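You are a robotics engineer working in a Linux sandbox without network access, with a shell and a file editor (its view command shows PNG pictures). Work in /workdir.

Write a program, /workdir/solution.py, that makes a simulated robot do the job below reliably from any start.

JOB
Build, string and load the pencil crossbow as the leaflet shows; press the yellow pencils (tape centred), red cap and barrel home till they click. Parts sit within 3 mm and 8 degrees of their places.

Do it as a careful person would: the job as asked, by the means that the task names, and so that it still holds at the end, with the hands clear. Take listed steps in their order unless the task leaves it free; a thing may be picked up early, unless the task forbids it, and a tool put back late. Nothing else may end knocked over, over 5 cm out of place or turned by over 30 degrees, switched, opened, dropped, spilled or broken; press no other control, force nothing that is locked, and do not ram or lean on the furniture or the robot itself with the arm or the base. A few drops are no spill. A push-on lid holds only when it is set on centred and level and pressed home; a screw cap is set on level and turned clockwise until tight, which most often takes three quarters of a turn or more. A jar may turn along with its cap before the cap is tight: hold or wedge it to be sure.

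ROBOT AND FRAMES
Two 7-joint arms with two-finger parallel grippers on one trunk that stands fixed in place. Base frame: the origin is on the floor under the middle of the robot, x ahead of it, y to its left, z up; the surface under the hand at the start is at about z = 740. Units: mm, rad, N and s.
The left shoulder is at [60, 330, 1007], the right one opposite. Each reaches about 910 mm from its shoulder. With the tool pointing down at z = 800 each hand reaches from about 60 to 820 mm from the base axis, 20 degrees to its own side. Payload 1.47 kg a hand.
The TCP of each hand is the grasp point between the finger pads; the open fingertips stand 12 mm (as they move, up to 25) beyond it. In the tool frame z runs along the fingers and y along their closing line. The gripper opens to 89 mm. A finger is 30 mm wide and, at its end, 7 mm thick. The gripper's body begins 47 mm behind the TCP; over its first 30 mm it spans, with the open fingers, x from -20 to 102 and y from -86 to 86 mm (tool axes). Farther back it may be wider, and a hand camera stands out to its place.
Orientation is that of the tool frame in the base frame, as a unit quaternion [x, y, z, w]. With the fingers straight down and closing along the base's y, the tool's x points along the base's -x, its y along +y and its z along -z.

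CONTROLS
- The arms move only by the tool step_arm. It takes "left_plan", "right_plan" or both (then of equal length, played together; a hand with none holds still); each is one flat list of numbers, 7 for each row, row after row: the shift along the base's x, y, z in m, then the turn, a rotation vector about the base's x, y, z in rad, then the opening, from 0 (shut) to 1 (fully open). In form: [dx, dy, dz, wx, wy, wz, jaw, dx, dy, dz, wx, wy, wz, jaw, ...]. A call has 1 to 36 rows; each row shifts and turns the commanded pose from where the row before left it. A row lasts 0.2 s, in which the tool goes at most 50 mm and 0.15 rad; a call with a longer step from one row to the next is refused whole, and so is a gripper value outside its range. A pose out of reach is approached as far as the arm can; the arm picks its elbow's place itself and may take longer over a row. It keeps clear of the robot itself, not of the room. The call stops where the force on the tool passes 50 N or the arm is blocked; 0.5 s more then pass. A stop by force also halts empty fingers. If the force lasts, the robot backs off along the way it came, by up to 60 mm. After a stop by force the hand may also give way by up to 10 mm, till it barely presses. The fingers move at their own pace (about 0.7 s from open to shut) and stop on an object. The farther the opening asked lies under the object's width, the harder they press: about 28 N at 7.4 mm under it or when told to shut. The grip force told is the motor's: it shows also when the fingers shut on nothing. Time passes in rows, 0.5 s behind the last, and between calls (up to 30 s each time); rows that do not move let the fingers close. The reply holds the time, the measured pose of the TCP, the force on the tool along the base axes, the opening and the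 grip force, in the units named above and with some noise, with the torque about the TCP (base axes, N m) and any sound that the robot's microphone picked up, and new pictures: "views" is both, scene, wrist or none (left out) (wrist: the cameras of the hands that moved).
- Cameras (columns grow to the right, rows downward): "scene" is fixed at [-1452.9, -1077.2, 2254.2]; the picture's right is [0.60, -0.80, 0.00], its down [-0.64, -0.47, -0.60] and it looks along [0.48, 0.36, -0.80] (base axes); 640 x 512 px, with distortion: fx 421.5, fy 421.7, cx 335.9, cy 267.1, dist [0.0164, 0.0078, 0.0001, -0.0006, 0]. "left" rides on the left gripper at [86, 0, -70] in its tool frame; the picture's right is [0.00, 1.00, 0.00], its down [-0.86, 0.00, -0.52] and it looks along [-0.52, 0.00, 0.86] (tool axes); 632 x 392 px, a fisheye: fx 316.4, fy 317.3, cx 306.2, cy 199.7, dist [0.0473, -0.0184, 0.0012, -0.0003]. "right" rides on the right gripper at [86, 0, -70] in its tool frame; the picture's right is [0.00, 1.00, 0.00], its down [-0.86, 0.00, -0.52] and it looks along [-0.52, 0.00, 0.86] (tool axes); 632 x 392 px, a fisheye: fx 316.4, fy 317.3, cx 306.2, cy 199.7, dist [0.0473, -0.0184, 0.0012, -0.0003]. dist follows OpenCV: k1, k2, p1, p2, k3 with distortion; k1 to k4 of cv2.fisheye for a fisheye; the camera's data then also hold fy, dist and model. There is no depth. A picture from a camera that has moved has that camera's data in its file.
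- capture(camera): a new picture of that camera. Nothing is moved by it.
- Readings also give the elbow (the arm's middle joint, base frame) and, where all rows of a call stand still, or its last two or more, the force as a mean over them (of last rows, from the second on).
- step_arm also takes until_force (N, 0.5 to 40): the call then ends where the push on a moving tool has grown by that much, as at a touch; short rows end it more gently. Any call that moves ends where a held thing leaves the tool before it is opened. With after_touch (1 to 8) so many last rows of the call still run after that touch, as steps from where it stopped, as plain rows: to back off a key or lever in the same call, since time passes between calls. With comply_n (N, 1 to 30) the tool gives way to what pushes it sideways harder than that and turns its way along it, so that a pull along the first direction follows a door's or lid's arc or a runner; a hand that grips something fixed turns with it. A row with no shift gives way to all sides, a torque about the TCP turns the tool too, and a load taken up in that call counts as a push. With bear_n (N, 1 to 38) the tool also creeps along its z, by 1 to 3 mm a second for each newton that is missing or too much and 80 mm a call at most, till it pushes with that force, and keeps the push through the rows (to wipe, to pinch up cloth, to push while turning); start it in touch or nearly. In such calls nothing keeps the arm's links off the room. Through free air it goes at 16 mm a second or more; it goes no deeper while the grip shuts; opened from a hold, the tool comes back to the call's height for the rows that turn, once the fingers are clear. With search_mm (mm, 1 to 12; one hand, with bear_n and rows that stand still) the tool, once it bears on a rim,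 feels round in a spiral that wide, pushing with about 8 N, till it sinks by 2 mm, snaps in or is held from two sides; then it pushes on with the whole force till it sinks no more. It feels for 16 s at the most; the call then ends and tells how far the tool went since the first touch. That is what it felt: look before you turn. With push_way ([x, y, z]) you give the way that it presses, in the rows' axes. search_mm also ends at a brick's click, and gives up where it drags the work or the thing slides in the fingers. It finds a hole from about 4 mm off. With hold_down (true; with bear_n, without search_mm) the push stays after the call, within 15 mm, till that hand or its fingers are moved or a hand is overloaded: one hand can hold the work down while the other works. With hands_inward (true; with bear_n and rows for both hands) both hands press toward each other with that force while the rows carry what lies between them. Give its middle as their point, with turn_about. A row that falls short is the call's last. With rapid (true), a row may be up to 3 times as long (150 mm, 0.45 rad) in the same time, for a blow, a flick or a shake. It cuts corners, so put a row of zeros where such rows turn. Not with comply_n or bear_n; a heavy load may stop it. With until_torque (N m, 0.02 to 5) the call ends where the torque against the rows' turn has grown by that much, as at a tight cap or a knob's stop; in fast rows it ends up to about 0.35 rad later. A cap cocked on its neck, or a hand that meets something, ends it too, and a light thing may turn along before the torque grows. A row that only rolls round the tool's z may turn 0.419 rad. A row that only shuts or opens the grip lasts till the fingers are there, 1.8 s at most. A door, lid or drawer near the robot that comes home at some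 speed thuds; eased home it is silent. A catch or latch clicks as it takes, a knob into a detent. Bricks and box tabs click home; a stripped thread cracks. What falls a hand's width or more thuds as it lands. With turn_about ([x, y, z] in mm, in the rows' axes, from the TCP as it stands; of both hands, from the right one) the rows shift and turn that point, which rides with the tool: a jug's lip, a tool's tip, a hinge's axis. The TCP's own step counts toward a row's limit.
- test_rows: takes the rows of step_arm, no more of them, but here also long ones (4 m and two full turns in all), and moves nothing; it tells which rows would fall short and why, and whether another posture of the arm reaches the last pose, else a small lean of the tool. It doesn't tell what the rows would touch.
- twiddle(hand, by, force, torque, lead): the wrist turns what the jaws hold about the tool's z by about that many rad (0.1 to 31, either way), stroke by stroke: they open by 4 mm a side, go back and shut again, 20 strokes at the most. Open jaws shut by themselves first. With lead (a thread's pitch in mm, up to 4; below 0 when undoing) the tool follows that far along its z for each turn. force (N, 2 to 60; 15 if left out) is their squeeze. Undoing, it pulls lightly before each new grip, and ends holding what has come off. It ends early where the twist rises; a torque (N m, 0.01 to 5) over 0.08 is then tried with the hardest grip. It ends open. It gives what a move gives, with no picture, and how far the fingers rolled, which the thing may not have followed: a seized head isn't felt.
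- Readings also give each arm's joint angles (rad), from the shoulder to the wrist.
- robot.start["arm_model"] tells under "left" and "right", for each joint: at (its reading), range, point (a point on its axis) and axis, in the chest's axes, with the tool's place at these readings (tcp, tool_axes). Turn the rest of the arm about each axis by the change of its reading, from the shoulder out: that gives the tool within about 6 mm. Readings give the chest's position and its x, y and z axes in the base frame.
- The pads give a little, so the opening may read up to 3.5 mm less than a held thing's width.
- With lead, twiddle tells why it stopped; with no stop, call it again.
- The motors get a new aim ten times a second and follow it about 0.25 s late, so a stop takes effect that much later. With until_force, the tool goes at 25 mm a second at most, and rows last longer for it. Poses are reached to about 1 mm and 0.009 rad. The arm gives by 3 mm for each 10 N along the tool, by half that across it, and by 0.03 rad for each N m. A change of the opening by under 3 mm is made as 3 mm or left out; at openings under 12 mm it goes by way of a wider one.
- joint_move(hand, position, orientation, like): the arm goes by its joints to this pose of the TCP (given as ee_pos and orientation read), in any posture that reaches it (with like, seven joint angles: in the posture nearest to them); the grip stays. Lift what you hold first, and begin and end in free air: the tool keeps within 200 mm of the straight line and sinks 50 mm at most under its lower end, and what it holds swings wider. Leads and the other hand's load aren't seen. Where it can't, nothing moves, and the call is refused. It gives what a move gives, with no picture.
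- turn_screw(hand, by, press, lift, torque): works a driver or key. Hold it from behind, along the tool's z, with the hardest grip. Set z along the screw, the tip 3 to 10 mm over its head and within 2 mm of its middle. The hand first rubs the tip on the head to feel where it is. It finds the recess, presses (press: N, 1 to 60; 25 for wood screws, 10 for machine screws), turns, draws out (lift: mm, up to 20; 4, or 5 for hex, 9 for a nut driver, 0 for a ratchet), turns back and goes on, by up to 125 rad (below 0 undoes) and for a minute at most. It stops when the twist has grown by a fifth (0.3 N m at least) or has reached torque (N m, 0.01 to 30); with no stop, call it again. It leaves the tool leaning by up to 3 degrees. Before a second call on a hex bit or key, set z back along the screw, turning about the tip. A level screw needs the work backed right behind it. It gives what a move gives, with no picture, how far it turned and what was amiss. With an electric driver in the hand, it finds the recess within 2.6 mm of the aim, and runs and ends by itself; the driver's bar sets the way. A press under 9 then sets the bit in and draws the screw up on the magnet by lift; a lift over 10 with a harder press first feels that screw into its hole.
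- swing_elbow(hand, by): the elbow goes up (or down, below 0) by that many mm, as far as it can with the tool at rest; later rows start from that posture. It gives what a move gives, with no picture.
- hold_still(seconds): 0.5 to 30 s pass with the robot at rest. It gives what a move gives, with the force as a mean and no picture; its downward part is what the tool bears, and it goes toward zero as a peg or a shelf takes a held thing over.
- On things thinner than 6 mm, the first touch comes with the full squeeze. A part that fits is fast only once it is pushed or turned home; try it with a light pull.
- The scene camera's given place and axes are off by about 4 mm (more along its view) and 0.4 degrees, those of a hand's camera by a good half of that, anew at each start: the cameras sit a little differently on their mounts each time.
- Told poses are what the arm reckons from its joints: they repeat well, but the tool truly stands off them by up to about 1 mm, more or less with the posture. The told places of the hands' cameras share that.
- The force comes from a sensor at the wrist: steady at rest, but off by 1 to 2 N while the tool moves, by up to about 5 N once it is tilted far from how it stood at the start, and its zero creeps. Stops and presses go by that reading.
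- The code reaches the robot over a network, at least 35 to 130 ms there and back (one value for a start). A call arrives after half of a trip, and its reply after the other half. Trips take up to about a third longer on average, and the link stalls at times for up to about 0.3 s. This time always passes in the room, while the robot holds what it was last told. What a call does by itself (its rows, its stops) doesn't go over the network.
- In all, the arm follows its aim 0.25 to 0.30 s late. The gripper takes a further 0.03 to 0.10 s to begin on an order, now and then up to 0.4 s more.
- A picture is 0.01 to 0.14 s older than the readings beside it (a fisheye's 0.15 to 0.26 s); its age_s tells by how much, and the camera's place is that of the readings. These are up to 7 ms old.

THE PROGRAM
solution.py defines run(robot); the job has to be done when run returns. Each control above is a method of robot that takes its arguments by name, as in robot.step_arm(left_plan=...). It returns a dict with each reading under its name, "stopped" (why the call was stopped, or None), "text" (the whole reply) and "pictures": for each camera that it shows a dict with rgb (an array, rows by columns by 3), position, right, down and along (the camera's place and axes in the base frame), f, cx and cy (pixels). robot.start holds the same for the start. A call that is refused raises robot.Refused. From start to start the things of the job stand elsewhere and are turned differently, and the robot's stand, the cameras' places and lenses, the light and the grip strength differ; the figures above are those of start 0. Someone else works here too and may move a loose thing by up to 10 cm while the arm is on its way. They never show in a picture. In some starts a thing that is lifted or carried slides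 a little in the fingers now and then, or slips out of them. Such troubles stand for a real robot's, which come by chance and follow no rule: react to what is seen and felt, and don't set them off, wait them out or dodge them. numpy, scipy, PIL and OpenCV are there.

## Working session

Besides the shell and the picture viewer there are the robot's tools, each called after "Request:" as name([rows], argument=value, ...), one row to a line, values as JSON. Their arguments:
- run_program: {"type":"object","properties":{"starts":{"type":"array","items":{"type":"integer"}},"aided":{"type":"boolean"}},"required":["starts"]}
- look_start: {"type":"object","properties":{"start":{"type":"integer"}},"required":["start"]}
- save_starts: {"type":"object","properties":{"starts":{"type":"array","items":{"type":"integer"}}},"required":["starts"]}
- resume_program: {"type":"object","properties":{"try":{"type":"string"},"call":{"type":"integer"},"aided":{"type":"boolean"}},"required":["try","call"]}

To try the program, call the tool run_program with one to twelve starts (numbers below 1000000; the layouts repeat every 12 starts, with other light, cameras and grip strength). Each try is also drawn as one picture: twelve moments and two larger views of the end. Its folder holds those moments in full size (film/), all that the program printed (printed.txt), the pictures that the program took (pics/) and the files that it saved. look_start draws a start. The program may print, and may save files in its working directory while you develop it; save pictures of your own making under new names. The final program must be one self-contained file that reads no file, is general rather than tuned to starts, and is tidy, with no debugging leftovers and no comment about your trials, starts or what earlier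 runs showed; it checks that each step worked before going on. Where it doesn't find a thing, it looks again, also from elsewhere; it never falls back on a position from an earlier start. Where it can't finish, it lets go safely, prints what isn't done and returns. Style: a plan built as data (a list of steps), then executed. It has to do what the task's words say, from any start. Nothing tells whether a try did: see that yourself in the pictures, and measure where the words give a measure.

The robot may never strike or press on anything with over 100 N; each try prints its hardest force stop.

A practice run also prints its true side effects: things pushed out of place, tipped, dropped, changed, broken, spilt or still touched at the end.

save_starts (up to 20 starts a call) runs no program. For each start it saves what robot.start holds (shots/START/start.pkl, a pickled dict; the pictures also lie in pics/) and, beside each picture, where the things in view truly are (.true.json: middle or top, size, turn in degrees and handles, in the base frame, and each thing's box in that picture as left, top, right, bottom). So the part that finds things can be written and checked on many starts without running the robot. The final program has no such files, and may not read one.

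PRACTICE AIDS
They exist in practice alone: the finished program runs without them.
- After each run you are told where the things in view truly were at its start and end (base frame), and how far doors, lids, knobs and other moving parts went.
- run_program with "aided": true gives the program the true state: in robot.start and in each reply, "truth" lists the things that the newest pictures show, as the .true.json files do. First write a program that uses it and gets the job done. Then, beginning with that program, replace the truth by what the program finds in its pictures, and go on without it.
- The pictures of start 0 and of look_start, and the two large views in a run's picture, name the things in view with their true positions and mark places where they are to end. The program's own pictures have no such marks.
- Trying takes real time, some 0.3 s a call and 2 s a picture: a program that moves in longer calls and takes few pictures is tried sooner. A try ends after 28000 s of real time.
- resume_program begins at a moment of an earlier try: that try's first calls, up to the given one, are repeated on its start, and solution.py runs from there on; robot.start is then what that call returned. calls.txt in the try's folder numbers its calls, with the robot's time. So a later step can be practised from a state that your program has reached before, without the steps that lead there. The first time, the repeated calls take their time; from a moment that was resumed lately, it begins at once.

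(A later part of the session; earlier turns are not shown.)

```bash
cd /workdir && ls && wc -l src/*.py && cat src/a_geom.py && cat src/b_models.py
```

```text
cal0.pkl
cam.py
dev.py
fj.py
fj2.py
fj3.py
fp.py
jig.pkl
kin.py
leaf.py
lib0.py
m1.py
m2.py
mk.py
mkfit.py
mr.pkl
pics
q.py
runs
shots
show.py
solution.py
src
start0
t.py
t2.py
t3.py
t4.py
t5.py
t6.py
v
x0.py
x1.py
  179 src/a_geom.py
  116 src/b_models.py
  304 src/c_fit.py
  288 src/d_find.py
  184 src/e_arm.py
 1071 total
"""Builds, strings and loads the pencil crossbow.

Every part is found by fitting a solid model of it to the edges in the pictures of the hand cameras.
Lengths are in mm, angles in degrees unless they are rotation vectors, and poses are 4 x 4 matrices.
"""
import functools
import itertools

import cv2
import numpy as np
from scipy.spatial import ConvexHull
from scipy.spatial.transform import Rotation

HANDS = ("left", "right")
EX, EY, EZ = np.eye(3)


class Failure(Exception):
    """A step that could not be done."""


# ---------------------------------------------------------------- poses

def pose(rotation=None, place=(0, 0, 0)):
    T = np.eye(4)
    if rotation is not None:
        T[:3, :3] = rotation
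    T[:3, 3] = place
    return T


def shift(x=0.0, y=0.0, z=0.0):
    return pose(None, (x, y, z))


def rotation(vector):
    return cv2.Rodrigues(np.array(vector, float))[0]


def rotation_vector(R):
    return Rotation.from_matrix(R[:3, :3]).as_rotvec()


def turn(axis, degrees):
    return pose(rotation(np.radians(degrees) * np.asarray(axis, float)))


def inverse(T):
    return pose(T[:3, :3].T, -T[:3, :3].T @ T[:3, 3])


def apply(T, points):
    return np.asarray(points, float) @ T[:3, :3].T + T[:3, 3]


def unit(v):
    v = np.asarray(v, float)
    return v / np.maximum(np.linalg.norm(v, axis=-1, keepdims=True), 1e-12)


def nudged(T, twist):
    """T shifted by twist[:3] and turned about its own origin by twist[3:], both along the outer axes."""
    return pose(rotation(twist[3:]) @ T[:3, :3], T[:3, 3] + twist[:3])


def twist_between(A, B):
    """The nudge that takes A to B."""
    return np.r_[B[:3, 3] - A[:3, 3], rotation_vector(B[:3, :3] @ A[:3, :3].T)]


def apart(A, B):
    """Distance and angle between two poses."""
    d = twist_between(A, B)
    return np.linalg.norm(d[:3]), np.degrees(np.linalg.norm(d[3:]))


def heading(v):
    return np.degrees(np.arctan2(v[1], v[0]))


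def wrap(degrees):
    return (degrees + 180) % 360 - 180


def angle(a, b):
    return np.degrees(np.arccos(np.clip(unit(a) @ unit(b), -1, 1)))


def raised(T, by):
    return shift(z=by) @ T


DOWN = turn(EY, 180)


# ---------------------------------------------------------------- solid models

def box(x0, x1, y0, y1, z0, z1):
    return np.array(list(itertools.product((x0, x1), (y0, y1), (z0, z1))), float)


def rod(stations, sides=12, phase=0.0):
    """A convex body of revolution about x, from (x, radius) pairs."""
    a = np.radians(phase) + 2 * np.pi * np.arange(sides) / sides
    return np.vstack([np.c_[np.full(sides, x), r * np.cos(a), r * np.sin(a)] for x, r in stations])


def mirrored(pieces, axis):
    return pieces + [p * np.where(np.arange(3) == axis, -1, 1) for p in pieces]


def faces_and_edges(vertices):
    hull = ConvexHull(vertices)
    planes, face = [], []
    for e in hull.equations:
        same = [i for i, p in enumerate(planes) if np.abs(p - e).max() < 1e-4]
        face.append(same[0] if same else len(planes))
        if not same:
            planes.append(e)
    edges = []
    for i, corners in enumerate(hull.simplices):
        for k, j in enumerate(hull.neighbors[i]):
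            if j > i and face[i] != face[j]:
                edges.append((corners[k - 1], corners[k - 2], face[i], face[j]))
    return np.array(planes), edges


class Shape:
    """A union of convex pieces, with sample points along its real edges."""

    def __init__(self, pieces, spacing=1.5, crease=40):
        self.pieces = [np.asarray(p, float) for p in pieces]
        self.corners = np.vstack(self.pieces)
        self.centre = (self.corners.min(0) + self.corners.max(0)) / 2
        self.radius = np.linalg.norm(self.corners - self.centre, axis=1).max()
        solids = [faces_and_edges(p) for p in self.pieces]
        self.planes = np.vstack([s[0] for s in solids])
        self.first = np.cumsum([0] + [len(s[0]) for s in solids[:-1]])
        volumes = [ConvexHull(p).volume for p in self.pieces]
        self.weight_centre = np.average([p.mean(0) for p in self.pieces], axis=0, weights=volumes)
        rows, offset = [], 0
        for vertices, (planes, edges) in zip(self.pieces, solids):
            for a, b, f, g in edges:
                length = np.linalg.norm(vertices[b] - vertices[a])
                count = int(round(length / max(spacing, length / 40)))
                rows += [np.r_[offset + a, offset + b, (k + .5) / count, planes[f, :3], planes[g, :3]]
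                         for k in range(count)]
            offset += len(vertices)
        rows = np.array(rows)
        a, b = self.corners[rows[:, 0].astype(int)], self.corners[rows[:, 1].astype(int)]
        points, along, n1, n2 = a + (b - a) * rows[:, 2:3], unit(b - a), rows[:, 3:6], rows[:, 6:9]
        ring = np.radians(np.arange(3.7, 360, 10))
        around = np.cos(ring)[:, None, None] * n1 + np.sin(ring)[:, None, None] * np.cross(along, n1)
        filled = (self.depth(points + 0.12 * around) > 0).mean(0)
        alone = 0.5 - np.arccos(np.clip((n1 * n2).sum(1), -1, 1)) / (2 * np.pi)
        hollow = (filled > 0.56) & (filled < 0.9)
        keep = hollow | (filled < 0.44) | (np.abs(filled - alone) < 0.03) & (alone > 0.4)
        keep &= ~np.tril(np.linalg.norm(points[:, None] - points, axis=2) < 0.3 * spacing, -1)[:, keep].any(1) | (alone > 0.4)
        self.source = rows[keep, :3]
        self.points, self.along, self.n1, self.n2 = points[keep], along[keep], n1[keep], n2[keep]
        self.sharp = (hollow | (alone < 0.5 - crease / 360))[keep]
        self.hollow = hollow[keep]

    def depth(self, points):
        """How far inside the shape the points are; outside, minus a lower bound of the distance."""
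        d = points @ self.planes[:, :3].T + self.planes[:, 3]
        return -np.maximum.reduceat(d, self.first, axis=-1).min(-1)

    def hides(self, points, eye):
        """Whether the shape stands between each point and the eye."""
        at = points @ self.planes[:, :3].T + self.planes[:, 3]
        rate = (eye - points) @ self.planes[:, :3].T
        rate = np.where(np.abs(rate) < 1e-9, 1e-9, rate)
        t = -(at + 0.03) / rate
        enter = np.maximum.reduceat(np.where(rate < 0, t, 0), self.first, axis=-1)
        leave = np.minimum.reduceat(np.where(rate > 0, t, 1), self.first, axis=-1)
        return (np.maximum(enter, 0) < np.minimum(leave, 1)).any(-1)


# ---------------------------------------------------------------- the parts, the jig and the hand

TABLE = 740.0
BOARD = 9.0
RACK_RESTS = [(x, y, 7.5, 23.3) for x in (-80, -40, 0, 40) for y in (-40, 60)] + [
    (80, 45, 7.5, 23.7), (80, 95, 7.5, 23.7), (80, -94.4, 9.3, 23.1), (80, -20, 5, 26.5)]
TRAY_RESTS = [(-43, -121.5, 6.5, 19.4), (-43, 121.5, 6.5, 19.4)]


def prism(outline, y0, y1):
    """An outline of (x, z) pairs, drawn out along y."""
    return np.array([[x, y, z] for x, z in outline for y in (y0, y1)], float)


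def swapped(pieces, order):
    return [p[:, order] for p in pieces]


def sleeve(length, outer, inner, bottom=None):
    """A square tube along x with a chamfered mouth; with a bottom, its -x end is shut."""
    def wall(out, hole, half):
        rear = [(-length, hole + 1.1), (1.1 - length, hole)] if bottom is None else [(-length, hole)]
        return prism([(-length, out), (length, out), (length, hole + 1.1), (length - 1.1, hole)] + rear, -half, half)

    pieces = mirrored([wall(outer[1], inner[1], outer[0])], 2)
    pieces += mirrored(swapped([wall(outer[0], inner[0], outer[1])], [0, 2, 1]), 1)
    return pieces + ([] if bottom is None else [box(-length, bottom, -inner[0], inner[0], -inner[1], inner[1])])


def jig_shape():
    """Its origin is on the table under the saddle, and x points the way the crossbow shoots."""
    rim = prism([(14.5, 48), (18.5, 48), (18.5, 52.5), (15.65, 52.5), (14.5, 51.35)], -18.5, 18.5)
    clip = prism([(8.65, 53), (11.9, 53), (11.9, 59.8), (10.35, 59.8), (8.65, 57)], 30.3, 38.1)
    pieces = [box(-165, 75, -87.5, 87.5, 0, 26.1), box(-18.5, 18.5, -18.5, 18.5, 26.1, 48),
              box(24.8, 56.1, -8.9, 8.9, 26.1, 67.7), box(-91.4, -81.6, -12.4, 12.4, 26.1, 60)]
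    sides = [box(-11.9, 11.9, 30.3, 38.1, 26.1, 53), box(-91.4, -81.6, 8.8, 12.4, 60, 65.7)]
    return Shape(pieces + mirrored([rim], 0) + mirrored(swapped([rim], [1, 0, 2]) + sides + mirrored([clip], 0), 1))


def board_shape(rests):
    """A board with rests on it, each given as x, y, half width and height."""
    return Shape([box(-110, 110, -150, 150, 0, BOARD)] +
                 [box(x - half, x + half, y - 3.2, y + 3.2, BOARD, top) for x, y, half, top in rests])


def saddle_shape():
    return Shape([box(-14, 14, -14, 14, 0, 5)] + mirrored(mirrored([box(9, 14, 9, 14, 5, 19.5)], 0), 1), 1.2)


def cap_shape():
    side = [box(-17.1, 17.1, 14.85, 17.1, 0, 5.9), box(8.5, 20.55, 4.6, 7.4, 9.2, 16.2),
            box(43.4, 55.2, 4.6, 7.4, 9.2, 16.2), box(5.8, 8.5, 2.5, 7.4, 9.2, 16.2)]
    side += mirrored([box(14.55, 17.1, 9.1, 14.85, 0, 5.9)], 0)
    return Shape([box(-17.1, 17.1, -17.1, 17.1, 5.9, 9.2), box(17.1, 55.2, -7.4, 7.4, 5.9, 9.2)] + mirrored(side, 1), 1.2)


def peg_shape():
    upper = prism([(-44.2, 20.75), (-7.5, 18.8), (20, 18.4), (27.7, 16.9), (27.7, 14.3), (21.6, 12.25),
                   (-7.5, 12.25), (-44.2, 18.5)], -4.65, 4.65)
    lower = upper * [1, 1, -1] + [0, 0, 24.5]
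    return Shape(sleeve(12.8, (10.85, 6.1), (8.45, 3.8), -9.9) + [upper, lower, box(-5.4, 4.8, -5.75, 5.75, 6.1, 20.4)], 1.2)


def tip_shape():
    upright = shift(-5.45) @ turn(EY, -90)
    pin = [apply(upright, rod([(6.7, 2.8), (21.15, 2.8)])), apply(upright, rod([(17.7, 3.6), (19.9, 3.6)]))]
    return Shape(sleeve(11.5, (11.5, 6.7), (8.45, 3.8), -9.15) + pin, 1.2)


SHAPES = {
    "jig": jig_shape(),
    "rack": board_shape(RACK_RESTS),
    "tray": board_shape(TRAY_RESTS),
    "label": Shape([box(13, 99, -144, -130, BOARD - 1, BOARD)]),
    "leaflet": Shape([prism([(0, 0), (147, 264), (294, 0)], -211.3, 211.3)]),
    "saddle": saddle_shape(),
    "cap": cap_shape(),
    "band": Shape(sleeve(7.1, (10.9, 6.1), (8.4, 3.8)), 1.0),
    "peg": peg_shape(),
    "tip": tip_shape(),
    "yellow": Shape([rod([(-87.5, 4), (87.5, 4)], 6), rod([(-14, 4.02), (14, 4.02)], 6)]),
    "green": Shape([rod([(-87.5, 4), (87.5, 4)], 6)]),
    "barrel": Shape([rod([(-40, 3.95), (40, 3.95)], 16)]),
    "dart": Shape([rod([(-79.7, 1.45), (0, 1.45)]), rod([(0, 5.95), (11.9, 5.95), (14.3, 4.9), (16.7, 3.1)], 16)], 1.2),
}
SYMMETRIES = {kind: [np.eye(4)] for kind in SHAPES}
SYMMETRIES["saddle"] = [turn(EZ, a) for a in (0, 90, 180, 270)]
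SYMMETRIES["band"] = [np.eye(4)] + [turn(axis, 180) for axis in (EX, EY, EZ)]
SYMMETRIES["yellow"] = SYMMETRIES["green"] = SYMMETRIES["barrel"] = [np.eye(4), turn(EZ, 180)]


def fingertip(opening):
    """How far the fingertips stand beyond the TCP."""
    return np.interp(opening, [0, 13, 22, 31, 45, 67, 89], [24.6, 25.3, 25.1, 25.0, 23.4, 19.5, 12.2])


@functools.lru_cache(None)
def fingers_at(opening):
    gap, end = opening / 2, fingertip(opening)
    plate = [(s * x, z) for s in (-1, 1) for x, z in ((16, end - 45), (16, end - 2.3), (13.7, end))]
    pad = [(s * x, z) for s in (-1, 1) for x, z in ((14.6, end - 39), (14.6, end - 3.4), (12.3, end - 1.1))]
    return Shape(mirrored([prism(plate, gap + 1.9, gap + 6.75), prism(pad, gap, gap + 1.9)], 1))


def fingers(opening):
    return fingers_at(round(2 * max(opening, 0)) / 2)


@functools.lru_cache(None)
def hand_shape(opening):
    """All of the hand behind the fingers' plates, with its camera and the wrist."""
    gap, end, wide = opening / 2, fingertip(opening), 62 + 0.27 * opening
    finger = [box(-10.5, 10.5, gap + 6.75, gap + 11.5, end - 45, end - 9), box(-17, 17, 0, gap + 28, -47, end - 45)]
    body = [box(-22, 22, -wide, wide, -77, -47), box(-42, 42, -wide, wide, -150, -77), box(22, 106, -22, 22, -105, -47),
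            apply(turn(EY, 90), rod([(150, 55), (290, 55)], 8))]
    return Shape(mirrored(finger, 1) + body, 4)
```

```bash
cd /workdir && cat src/c_fit.py
```

```text
# ---------------------------------------------------------------- cameras

class Mount:
    """Where a hand's camera sits, with the errors found by calibration."""

    # shift and turn on the hand, focal length, principal point, offset of the arm's reckoning
    SPREAD = np.array([2.5] * 3 + [0.005] * 3 + [0.004, 2.5, 2.5] + [0.6] * 3)

    def __init__(self, tool, picture):
        self.told = inverse(tool) @ camera_pose(picture)
        self.error = np.zeros(12)
        self.wood = np.array([0.03, -0.25])

    def place(self):
        return nudged(self.told, self.error[:6])

    def true_tool(self, reading):
        return shift(*self.error[9:]) @ reading

    def reading_for(self, tool):
        return shift(*-self.error[9:]) @ tool


def camera_pose(picture):
    axes = np.array([picture["right"], picture["down"], picture["along"]], float).T
    return pose(Rotation.from_matrix(axes).as_matrix(), picture["position"])


class View:
    """One picture of a hand camera."""

    SPREAD = np.array([0.35] * 3 + [0.0015] * 3)

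    def __init__(self, hand, mount, picture, tcp, opening):
        self.hand, self.mount, self.opening = hand, mount, opening
        self.rgb = np.ascontiguousarray(picture["rgb"])
        self.smooth = cv2.GaussianBlur(255 * (self.rgb.astype(np.float32) / 255) ** 1.6, (0, 0), 0.7)
        self.size = np.array(self.rgb.shape[1::-1])
        self.focal = np.array([picture["f"], picture["fy"]])
        self.middle = np.array([picture["cx"], picture["cy"]])
        self.dist = np.array(picture["dist"], float)
        self.reading = pose(camera_pose(picture)[:3, :3] @ mount.told[:3, :3].T, tcp)
        self.error = np.zeros(6)
        self.maps = {}

    def tool(self):
        return nudged(self.mount.true_tool(self.reading), self.error)

    def camera(self):
        return self.tool() @ self.mount.place()

    def eye(self):
        return self.camera()[:3, 3]

    def bend(self, theta):
        t, k = theta * theta, self.dist
        return 1 + t * (k[0] + t * (k[1] + t * (k[2] + t * k[3])))

    def project(self, points):
        q = apply(inverse(self.camera()), points)
        r = np.maximum(np.hypot(q[..., 0], q[..., 1]), 1e-9)
        theta = np.arctan2(r, q[..., 2])
        lens = self.mount.error[6:9]
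        scale = theta * self.bend(np.minimum(theta, 1.4)) / r * (1 + lens[0])
        return self.middle + lens[1:] + self.focal * q[..., :2] * scale[..., None]

    def rays(self, pixels):
        lens = self.mount.error[6:9]
        xy = (np.asarray(pixels, float) - self.middle - lens[1:]) / self.focal / (1 + lens[0])
        d = np.maximum(np.linalg.norm(xy, axis=-1), 1e-9)
        theta = d
        for _ in range(5):
            theta = d / self.bend(theta)
        q = np.concatenate([xy * (np.sin(theta) / d)[..., None], np.cos(theta)[..., None]], -1)
        return q @ self.camera()[:3, :3].T

    def at_height(self, pixels, z):
        d, eye = self.rays(pixels), self.eye()
        return eye + d * ((z - eye[2]) / np.minimum(d[..., 2], -1e-3))[..., None]

    def inside(self, pixels, margin=4):
        near_middle = np.linalg.norm((pixels - self.middle) / self.focal, axis=-1) < 1.08
        return ((pixels > margin) & (pixels < self.size - 1 - margin)).all(-1) & near_middle


def sample(image, pixels):
    m = np.asarray(pixels, np.float32)
    flat = m.reshape(-1, 2)
    count = len(flat)
    flat = np.resize(flat, (-(-max(count, 1) // 256), 256, 2)) if count else np.zeros((1, 256, 2), np.float32)
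    out = cv2.remap(image, flat, None, cv2.INTER_LINEAR, borderMode=cv2.BORDER_REPLICATE)
    return out.reshape((-1,) + image.shape[2:])[:count].reshape(m.shape[:-1] + image.shape[2:])


# ---------------------------------------------------------------- fitting models to edges

LOOSE = np.array([30.0] * 3 + [0.5] * 3)
BLUR_SPREAD = 0.25  # pixels by which blur and shading may swell or shrink an outline


class Body:
    """A shape at a pose: in the base frame, or in a tool's frame where a hand is named.

    spread says how far a fit may move it, in its own axes; None leaves it where it is.
    """

    def __init__(self, shape, T, spread=None, hand=None, colour=None):
        self.shape, self.T, self.hand, self.colour = shape, T, hand, colour
        self.spread = None if spread is None else np.array(spread, float)
        self.score = self.support = self.swell = self.agreement = self.merit = 0.0

    def seen_at(self, view):
        if self.hand is None:
            return self.T
        return view.tool() @ self.T if self.hand == view.hand else None


def in_line(eye, a, size_a, b, size_b):
    """Whether two balls may overlap as seen from the eye."""
    widths = [np.degrees(np.arcsin(size / d)) if size < d else 180
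              for size, d in ((size_a, np.linalg.norm(a - eye)), (size_b, np.linalg.norm(b - eye)))]
    return angle(a - eye, b - eye) < sum(widths)


def visible_edges(view, body, others, most=None):
    """Indices of the body's edge samples that the view shows, and which of them lie on its outline."""
    T, s, eye = body.seen_at(view), body.shape, view.eye()
    local = apply(inverse(T), eye)
    to_eye = unit(local - s.points)
    f1, f2 = (to_eye * s.n1).sum(1), (to_eye * s.n2).sum(1)
    outline = (f1 * f2 < 0) & ~s.hollow
    index = np.flatnonzero((outline | s.sharp & (np.maximum(f1, f2) > 0)) & view.inside(view.project(apply(T, s.points))))
    index = index[::1 + len(index) // (most or 9999)]
    index = index[~s.hides(s.points[index], local)]
    for other in others:
        O = None if other is body else other.seen_at(view)
        if O is not None and len(index) and in_line(eye, apply(T, s.centre), s.radius, apply(O, other.shape.centre), other.shape.radius):
            back = inverse(O)
            index = index[~other.shape.hides(apply(back @ T, s.points[index]), apply(back, eye))]
    return index, outline[index]


def find_edges(view, pixels, normals, reach, likeness=None, outward=None):
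    """Looks across each expected edge. Gives the offset of the edge found, and how much it counts."""
    steps = np.arange(-reach - 1, reach + 1.01, 0.5)
    line = pixels[:, None] + normals[:, None] * steps[:, None]
    side = np.c_[-normals[:, 1], normals[:, 0]][:, None]
    profile = sum(sample(view.smooth, line + k * side) for k in (-1.5, 0, 1.5)) / 3
    slope = np.linalg.norm(profile[:, 2:] - profile[:, :-2], axis=2)
    contrast = 0.65 * slope / (profile[:, 1:-1].mean(2) + 20)
    peak = (slope[:, 1:-1] >= slope[:, 2:]) & (slope[:, 1:-1] >= slope[:, :-2])
    worth = peak * np.sqrt(contrast[:, 1:-1]) * np.exp(-0.5 * (steps[2:-2] / (0.7 * reach)) ** 2)
    if likeness is not None:
        out = (normals * outward[:, None] * 2.0)[:, None]
        within, beyond = sample(likeness, line[:, 2:-2] - out), sample(likeness, line[:, 2:-2] + out)
        agrees = np.where(outward[:, None] != 0, 0.15 + 0.5 * within + np.clip(within - beyond, 0, 1), 0.3 + within)
        worth = worth * agrees
    row, j = np.arange(len(pixels)), worth.argmax(1) + 1
    a, b, c = slope[row, j - 1], slope[row, j], slope[row, j + 1]
    offset = steps[j + 1] + 0.5 * np.clip(0.5 * (a - c) / np.minimum(a - 2 * b + c, -1e-6), -1, 1)
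    return offset, np.clip((contrast[row, j] - 0.015) / 0.05, 0, 1) * (worth.max(1) > 0)


def expected_edges(view, body, others, most=None):
    """The body's edge samples in the picture: indices, pixels, normals, outward sides, and shares of a full sample."""
    index, outline = visible_edges(view, body, others, most)
    T, s = body.seen_at(view), body.shape
    points = s.points[index]
    pixels, along, out = view.project(apply(T, [points, points + 0.1 * s.along[index], points + 0.1 * (s.n1 + s.n2)[index]]))
    along = along - pixels
    normals = unit(np.c_[-along[:, 1], along[:, 0]])
    outward = np.sign(((out - pixels) * normals).sum(1)) * outline
    share = np.linalg.norm(along, axis=1) / (0.1 * view.focal[0]) * np.linalg.norm(apply(T, points) - view.eye(), axis=1)
    return index, pixels, normals, outward, np.clip(share, 0, 1)


def measure(view, body, others, reach):
    """As expected_edges, but with the pixels at which edges were found, and with their weights."""
    index, pixels, normals, outward, share = expected_edges(view, body, others)
    if not len(index):
        return None
    likeness = colour_map(view, body.colour) if body.colour in HUES else None
    offset, weight = find_edges(view, pixels, normals, reach, likeness, outward)
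    return index, pixels + normals * offset[:, None], normals, outward, weight, share


def edge_field(view, colour, blur):
    """Blurred edge strength by doubled direction, and the gradient of the colour's likeness."""
    if (colour, blur) not in view.maps:
        gx, gy = (cv2.Sobel(view.smooth, -1, *d, scale=0.125) / (view.smooth.mean(2, keepdims=True) + 20) for d in ((1, 0), (0, 1)))
        doubled = np.dstack([(gx * gx - gy * gy).sum(2), 2 * (gx * gy).sum(2)])
        power = np.linalg.norm(doubled, axis=2, keepdims=True)
        like = colour_map(view, colour) if colour in HUES else np.zeros(view.rgb.shape[:2], np.float32)
        field = np.dstack([doubled / (power + 0.05 ** 2)] + [cv2.Sobel(like, -1, *d, scale=0.5) for d in ((1, 0), (0, 1))])
        view.maps[colour, blur] = cv2.GaussianBlur(field, (0, 0), blur) * blur / 1.5
    return view.maps[colour, blur]


def align(body, views, shifts, screens=(), most=120, blur=1.5):
    """Moves the body by that one of the shifts (outer axes) with which its edges agree best. Gives the agreement."""
    votes, total = np.zeros(len(shifts)), 1e-6
    for view in views:
        _, pixels, n, outward, share = expected_edges(view, body, list(screens) + own_fingers(view, [body]), most)
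        centre = apply(body.seen_at(view), body.shape.centre)
        moves = shifts if body.hand is None else shifts @ view.tool()[:3, :3].T
        field = sample(edge_field(view, body.colour, blur), pixels + (view.project(centre + moves) - view.project(centre))[:, None])
        wanted = np.c_[n[:, 0] ** 2 - n[:, 1] ** 2, 2 * n[:, 0] * n[:, 1], -n * outward[:, None]] * share[:, None]
        votes += field.reshape(len(shifts), -1) @ wanted.ravel()
        total += share.sum()
    votes = votes / total - 0.001 * np.linalg.norm(shifts, axis=1)
    body.T = shift(*shifts[votes.argmax()]) @ body.T
    return votes.max()


def grid(*spans, step=1.0):
    return np.array(list(itertools.product(*[step * np.arange(-round(s / step), round(s / step) + 1) for s in spans])))


def own_fingers(view, bodies):
    """The fingers of the view's hand as a screen, unless they are among the bodies."""
    shape = fingers(view.opening)
    return [] if any(b.shape is shape and b.hand == view.hand for b in bodies) else [Body(shape, np.eye(4), hand=view.hand)]


def fit(bodies, views, reaches=(6, 4, 2.5, 1.5), screens=(), calibrate=False, settle=True):
    """Moves the bodies, and the views a little, until the models lie on the pictures' edges.

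    screens are bodies that only hide things. Each body's score is the share of its edges that were found.
    """
    slots, spreads = {}, []
    mounts = list({id(v.mount): v.mount for v in views}.values()) if calibrate else []
    movers = [b for b in bodies if b.spread is not None]
    for thing in movers + (list(views) if settle else []) + mounts:
        slots[id(thing)] = len(spreads)
        spreads += list(thing.spread) + [BLUR_SPREAD] if isinstance(thing, Body) else list(thing.SPREAD)
    prior = 1 / np.array(spreads) ** 2
    starts = {id(b): b.T for b in movers}
    everything = list(bodies) + list(screens)
    for reach in reaches:
        found = []
        for view in views:
            others = everything + own_fingers(view, bodies)
            found += [(view, b, measure(view, b, others, reach)) for b in bodies if b.seen_at(view) is not None]
        found = [f for f in found if f[2] is not None]
        for tolerance in (max(0.6, reach / 2), max(0.5, reach / 4)):
            state = np.zeros(len(prior))
            for b in movers:
                state[slots[id(b)]:][:7] = np.r_[twist_between(np.eye(4), inverse(starts[id(b)]) @ b.T), b.swell]
            for thing in (list(views) if settle else []) + mounts:
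                state[slots[id(thing)]:][:len(thing.error)] = thing.error
            H, g = np.diag(prior), prior * state
            tally = {id(b): np.array([0.0, 1e-6]) for b in bodies}
            for view, body, (index, pixels, normals, outward, weight, share) in found:
                residual, columns, J = linearise(view, body, index, pixels, normals, outward, slots)
                w = weight * share / (1 + (residual / tolerance) ** 2) ** 2
                H[np.ix_(columns, columns)] += J.T @ (J * w[:, None])
                g[columns] += J.T @ (residual * w)
                tally[id(body)] += (weight * share * np.exp(-0.5 * (residual / 0.7) ** 2)).sum(), share.sum()
            step = -np.linalg.solve(H, g)
            for b in movers:
                b.T = b.T @ nudged(np.eye(4), step[slots[id(b)]:][:6])
                b.swell += step[slots[id(b)] + 6]
            for thing in (list(views) if settle else []) + mounts:
                thing.error = thing.error + step[slots[id(thing)]:][:len(thing.error)]
    for b in bodies:
        b.score, b.support = tally[id(b)][0] / tally[id(b)][1], tally[id(b)][1]
    return bodies[0]


def linearise(view, body, index, pixels, normals, outward, slots):
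    """Residuals in pixels, and their derivatives by the unknowns that have a slot."""
    T, tool = body.seen_at(view), view.tool()
    X = apply(T, body.shape.points[index])
    probe = view.project(X + 0.01 * np.vstack([np.zeros(3), np.eye(3)])[:, None])
    residual = ((probe[0] - pixels) * normals).sum(1) + body.swell * outward
    g = ((probe[1:] - probe[0]) * normals).sum(2).T / 0.01
    free = float(body.hand is None)
    columns, blocks = [], [np.zeros((len(X), 0))]

    def add(thing, *parts):
        if id(thing) in slots:
            blocks.extend(parts)
            columns.extend(slots[id(thing)] + np.arange(sum(p.shape[1] for p in parts)))

    add(body, g @ T[:3, :3], np.cross(X - T[:3, 3], g) @ T[:3, :3], outward[:, None])
    add(view, -g * free, -np.cross(X - tool[:3, 3], g) * free)
    add(view.mount, -g @ tool[:3, :3], -np.cross(X - view.eye(), g) @ tool[:3, :3],
        ((probe[0] - view.middle) * normals).sum(1, keepdims=True), normals, -g * free)
    return residual, np.array(columns, int), np.hstack(blocks)





def calibrate(jig, views):
    """Finds the errors of the cameras, and the jig's pose, from pictures of the jig and the open fingers."""
    for view in views:
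        alone = Body(jig.shape, jig.T, (8, 8, 8, 0.02, 0.02, 0.02))
        align(alone, [view], grid(14, 14, 0), most=400)
        fit([alone], [view], (6, 5, 4, 3, 2), settle=False)
        view.error = twist_between(view.mount.true_tool(view.reading), jig.T @ inverse(alone.T) @ view.tool())
    fit([jig], views, (2, 2, 2), calibrate=True)
    hands = [Body(fingers(v.opening), np.eye(4), hand=v.hand) for v in {v.hand: v for v in views}.values()]
    return fit([jig] + hands, views, (6, 4, 3, 2, 1.5), calibrate=True)
```

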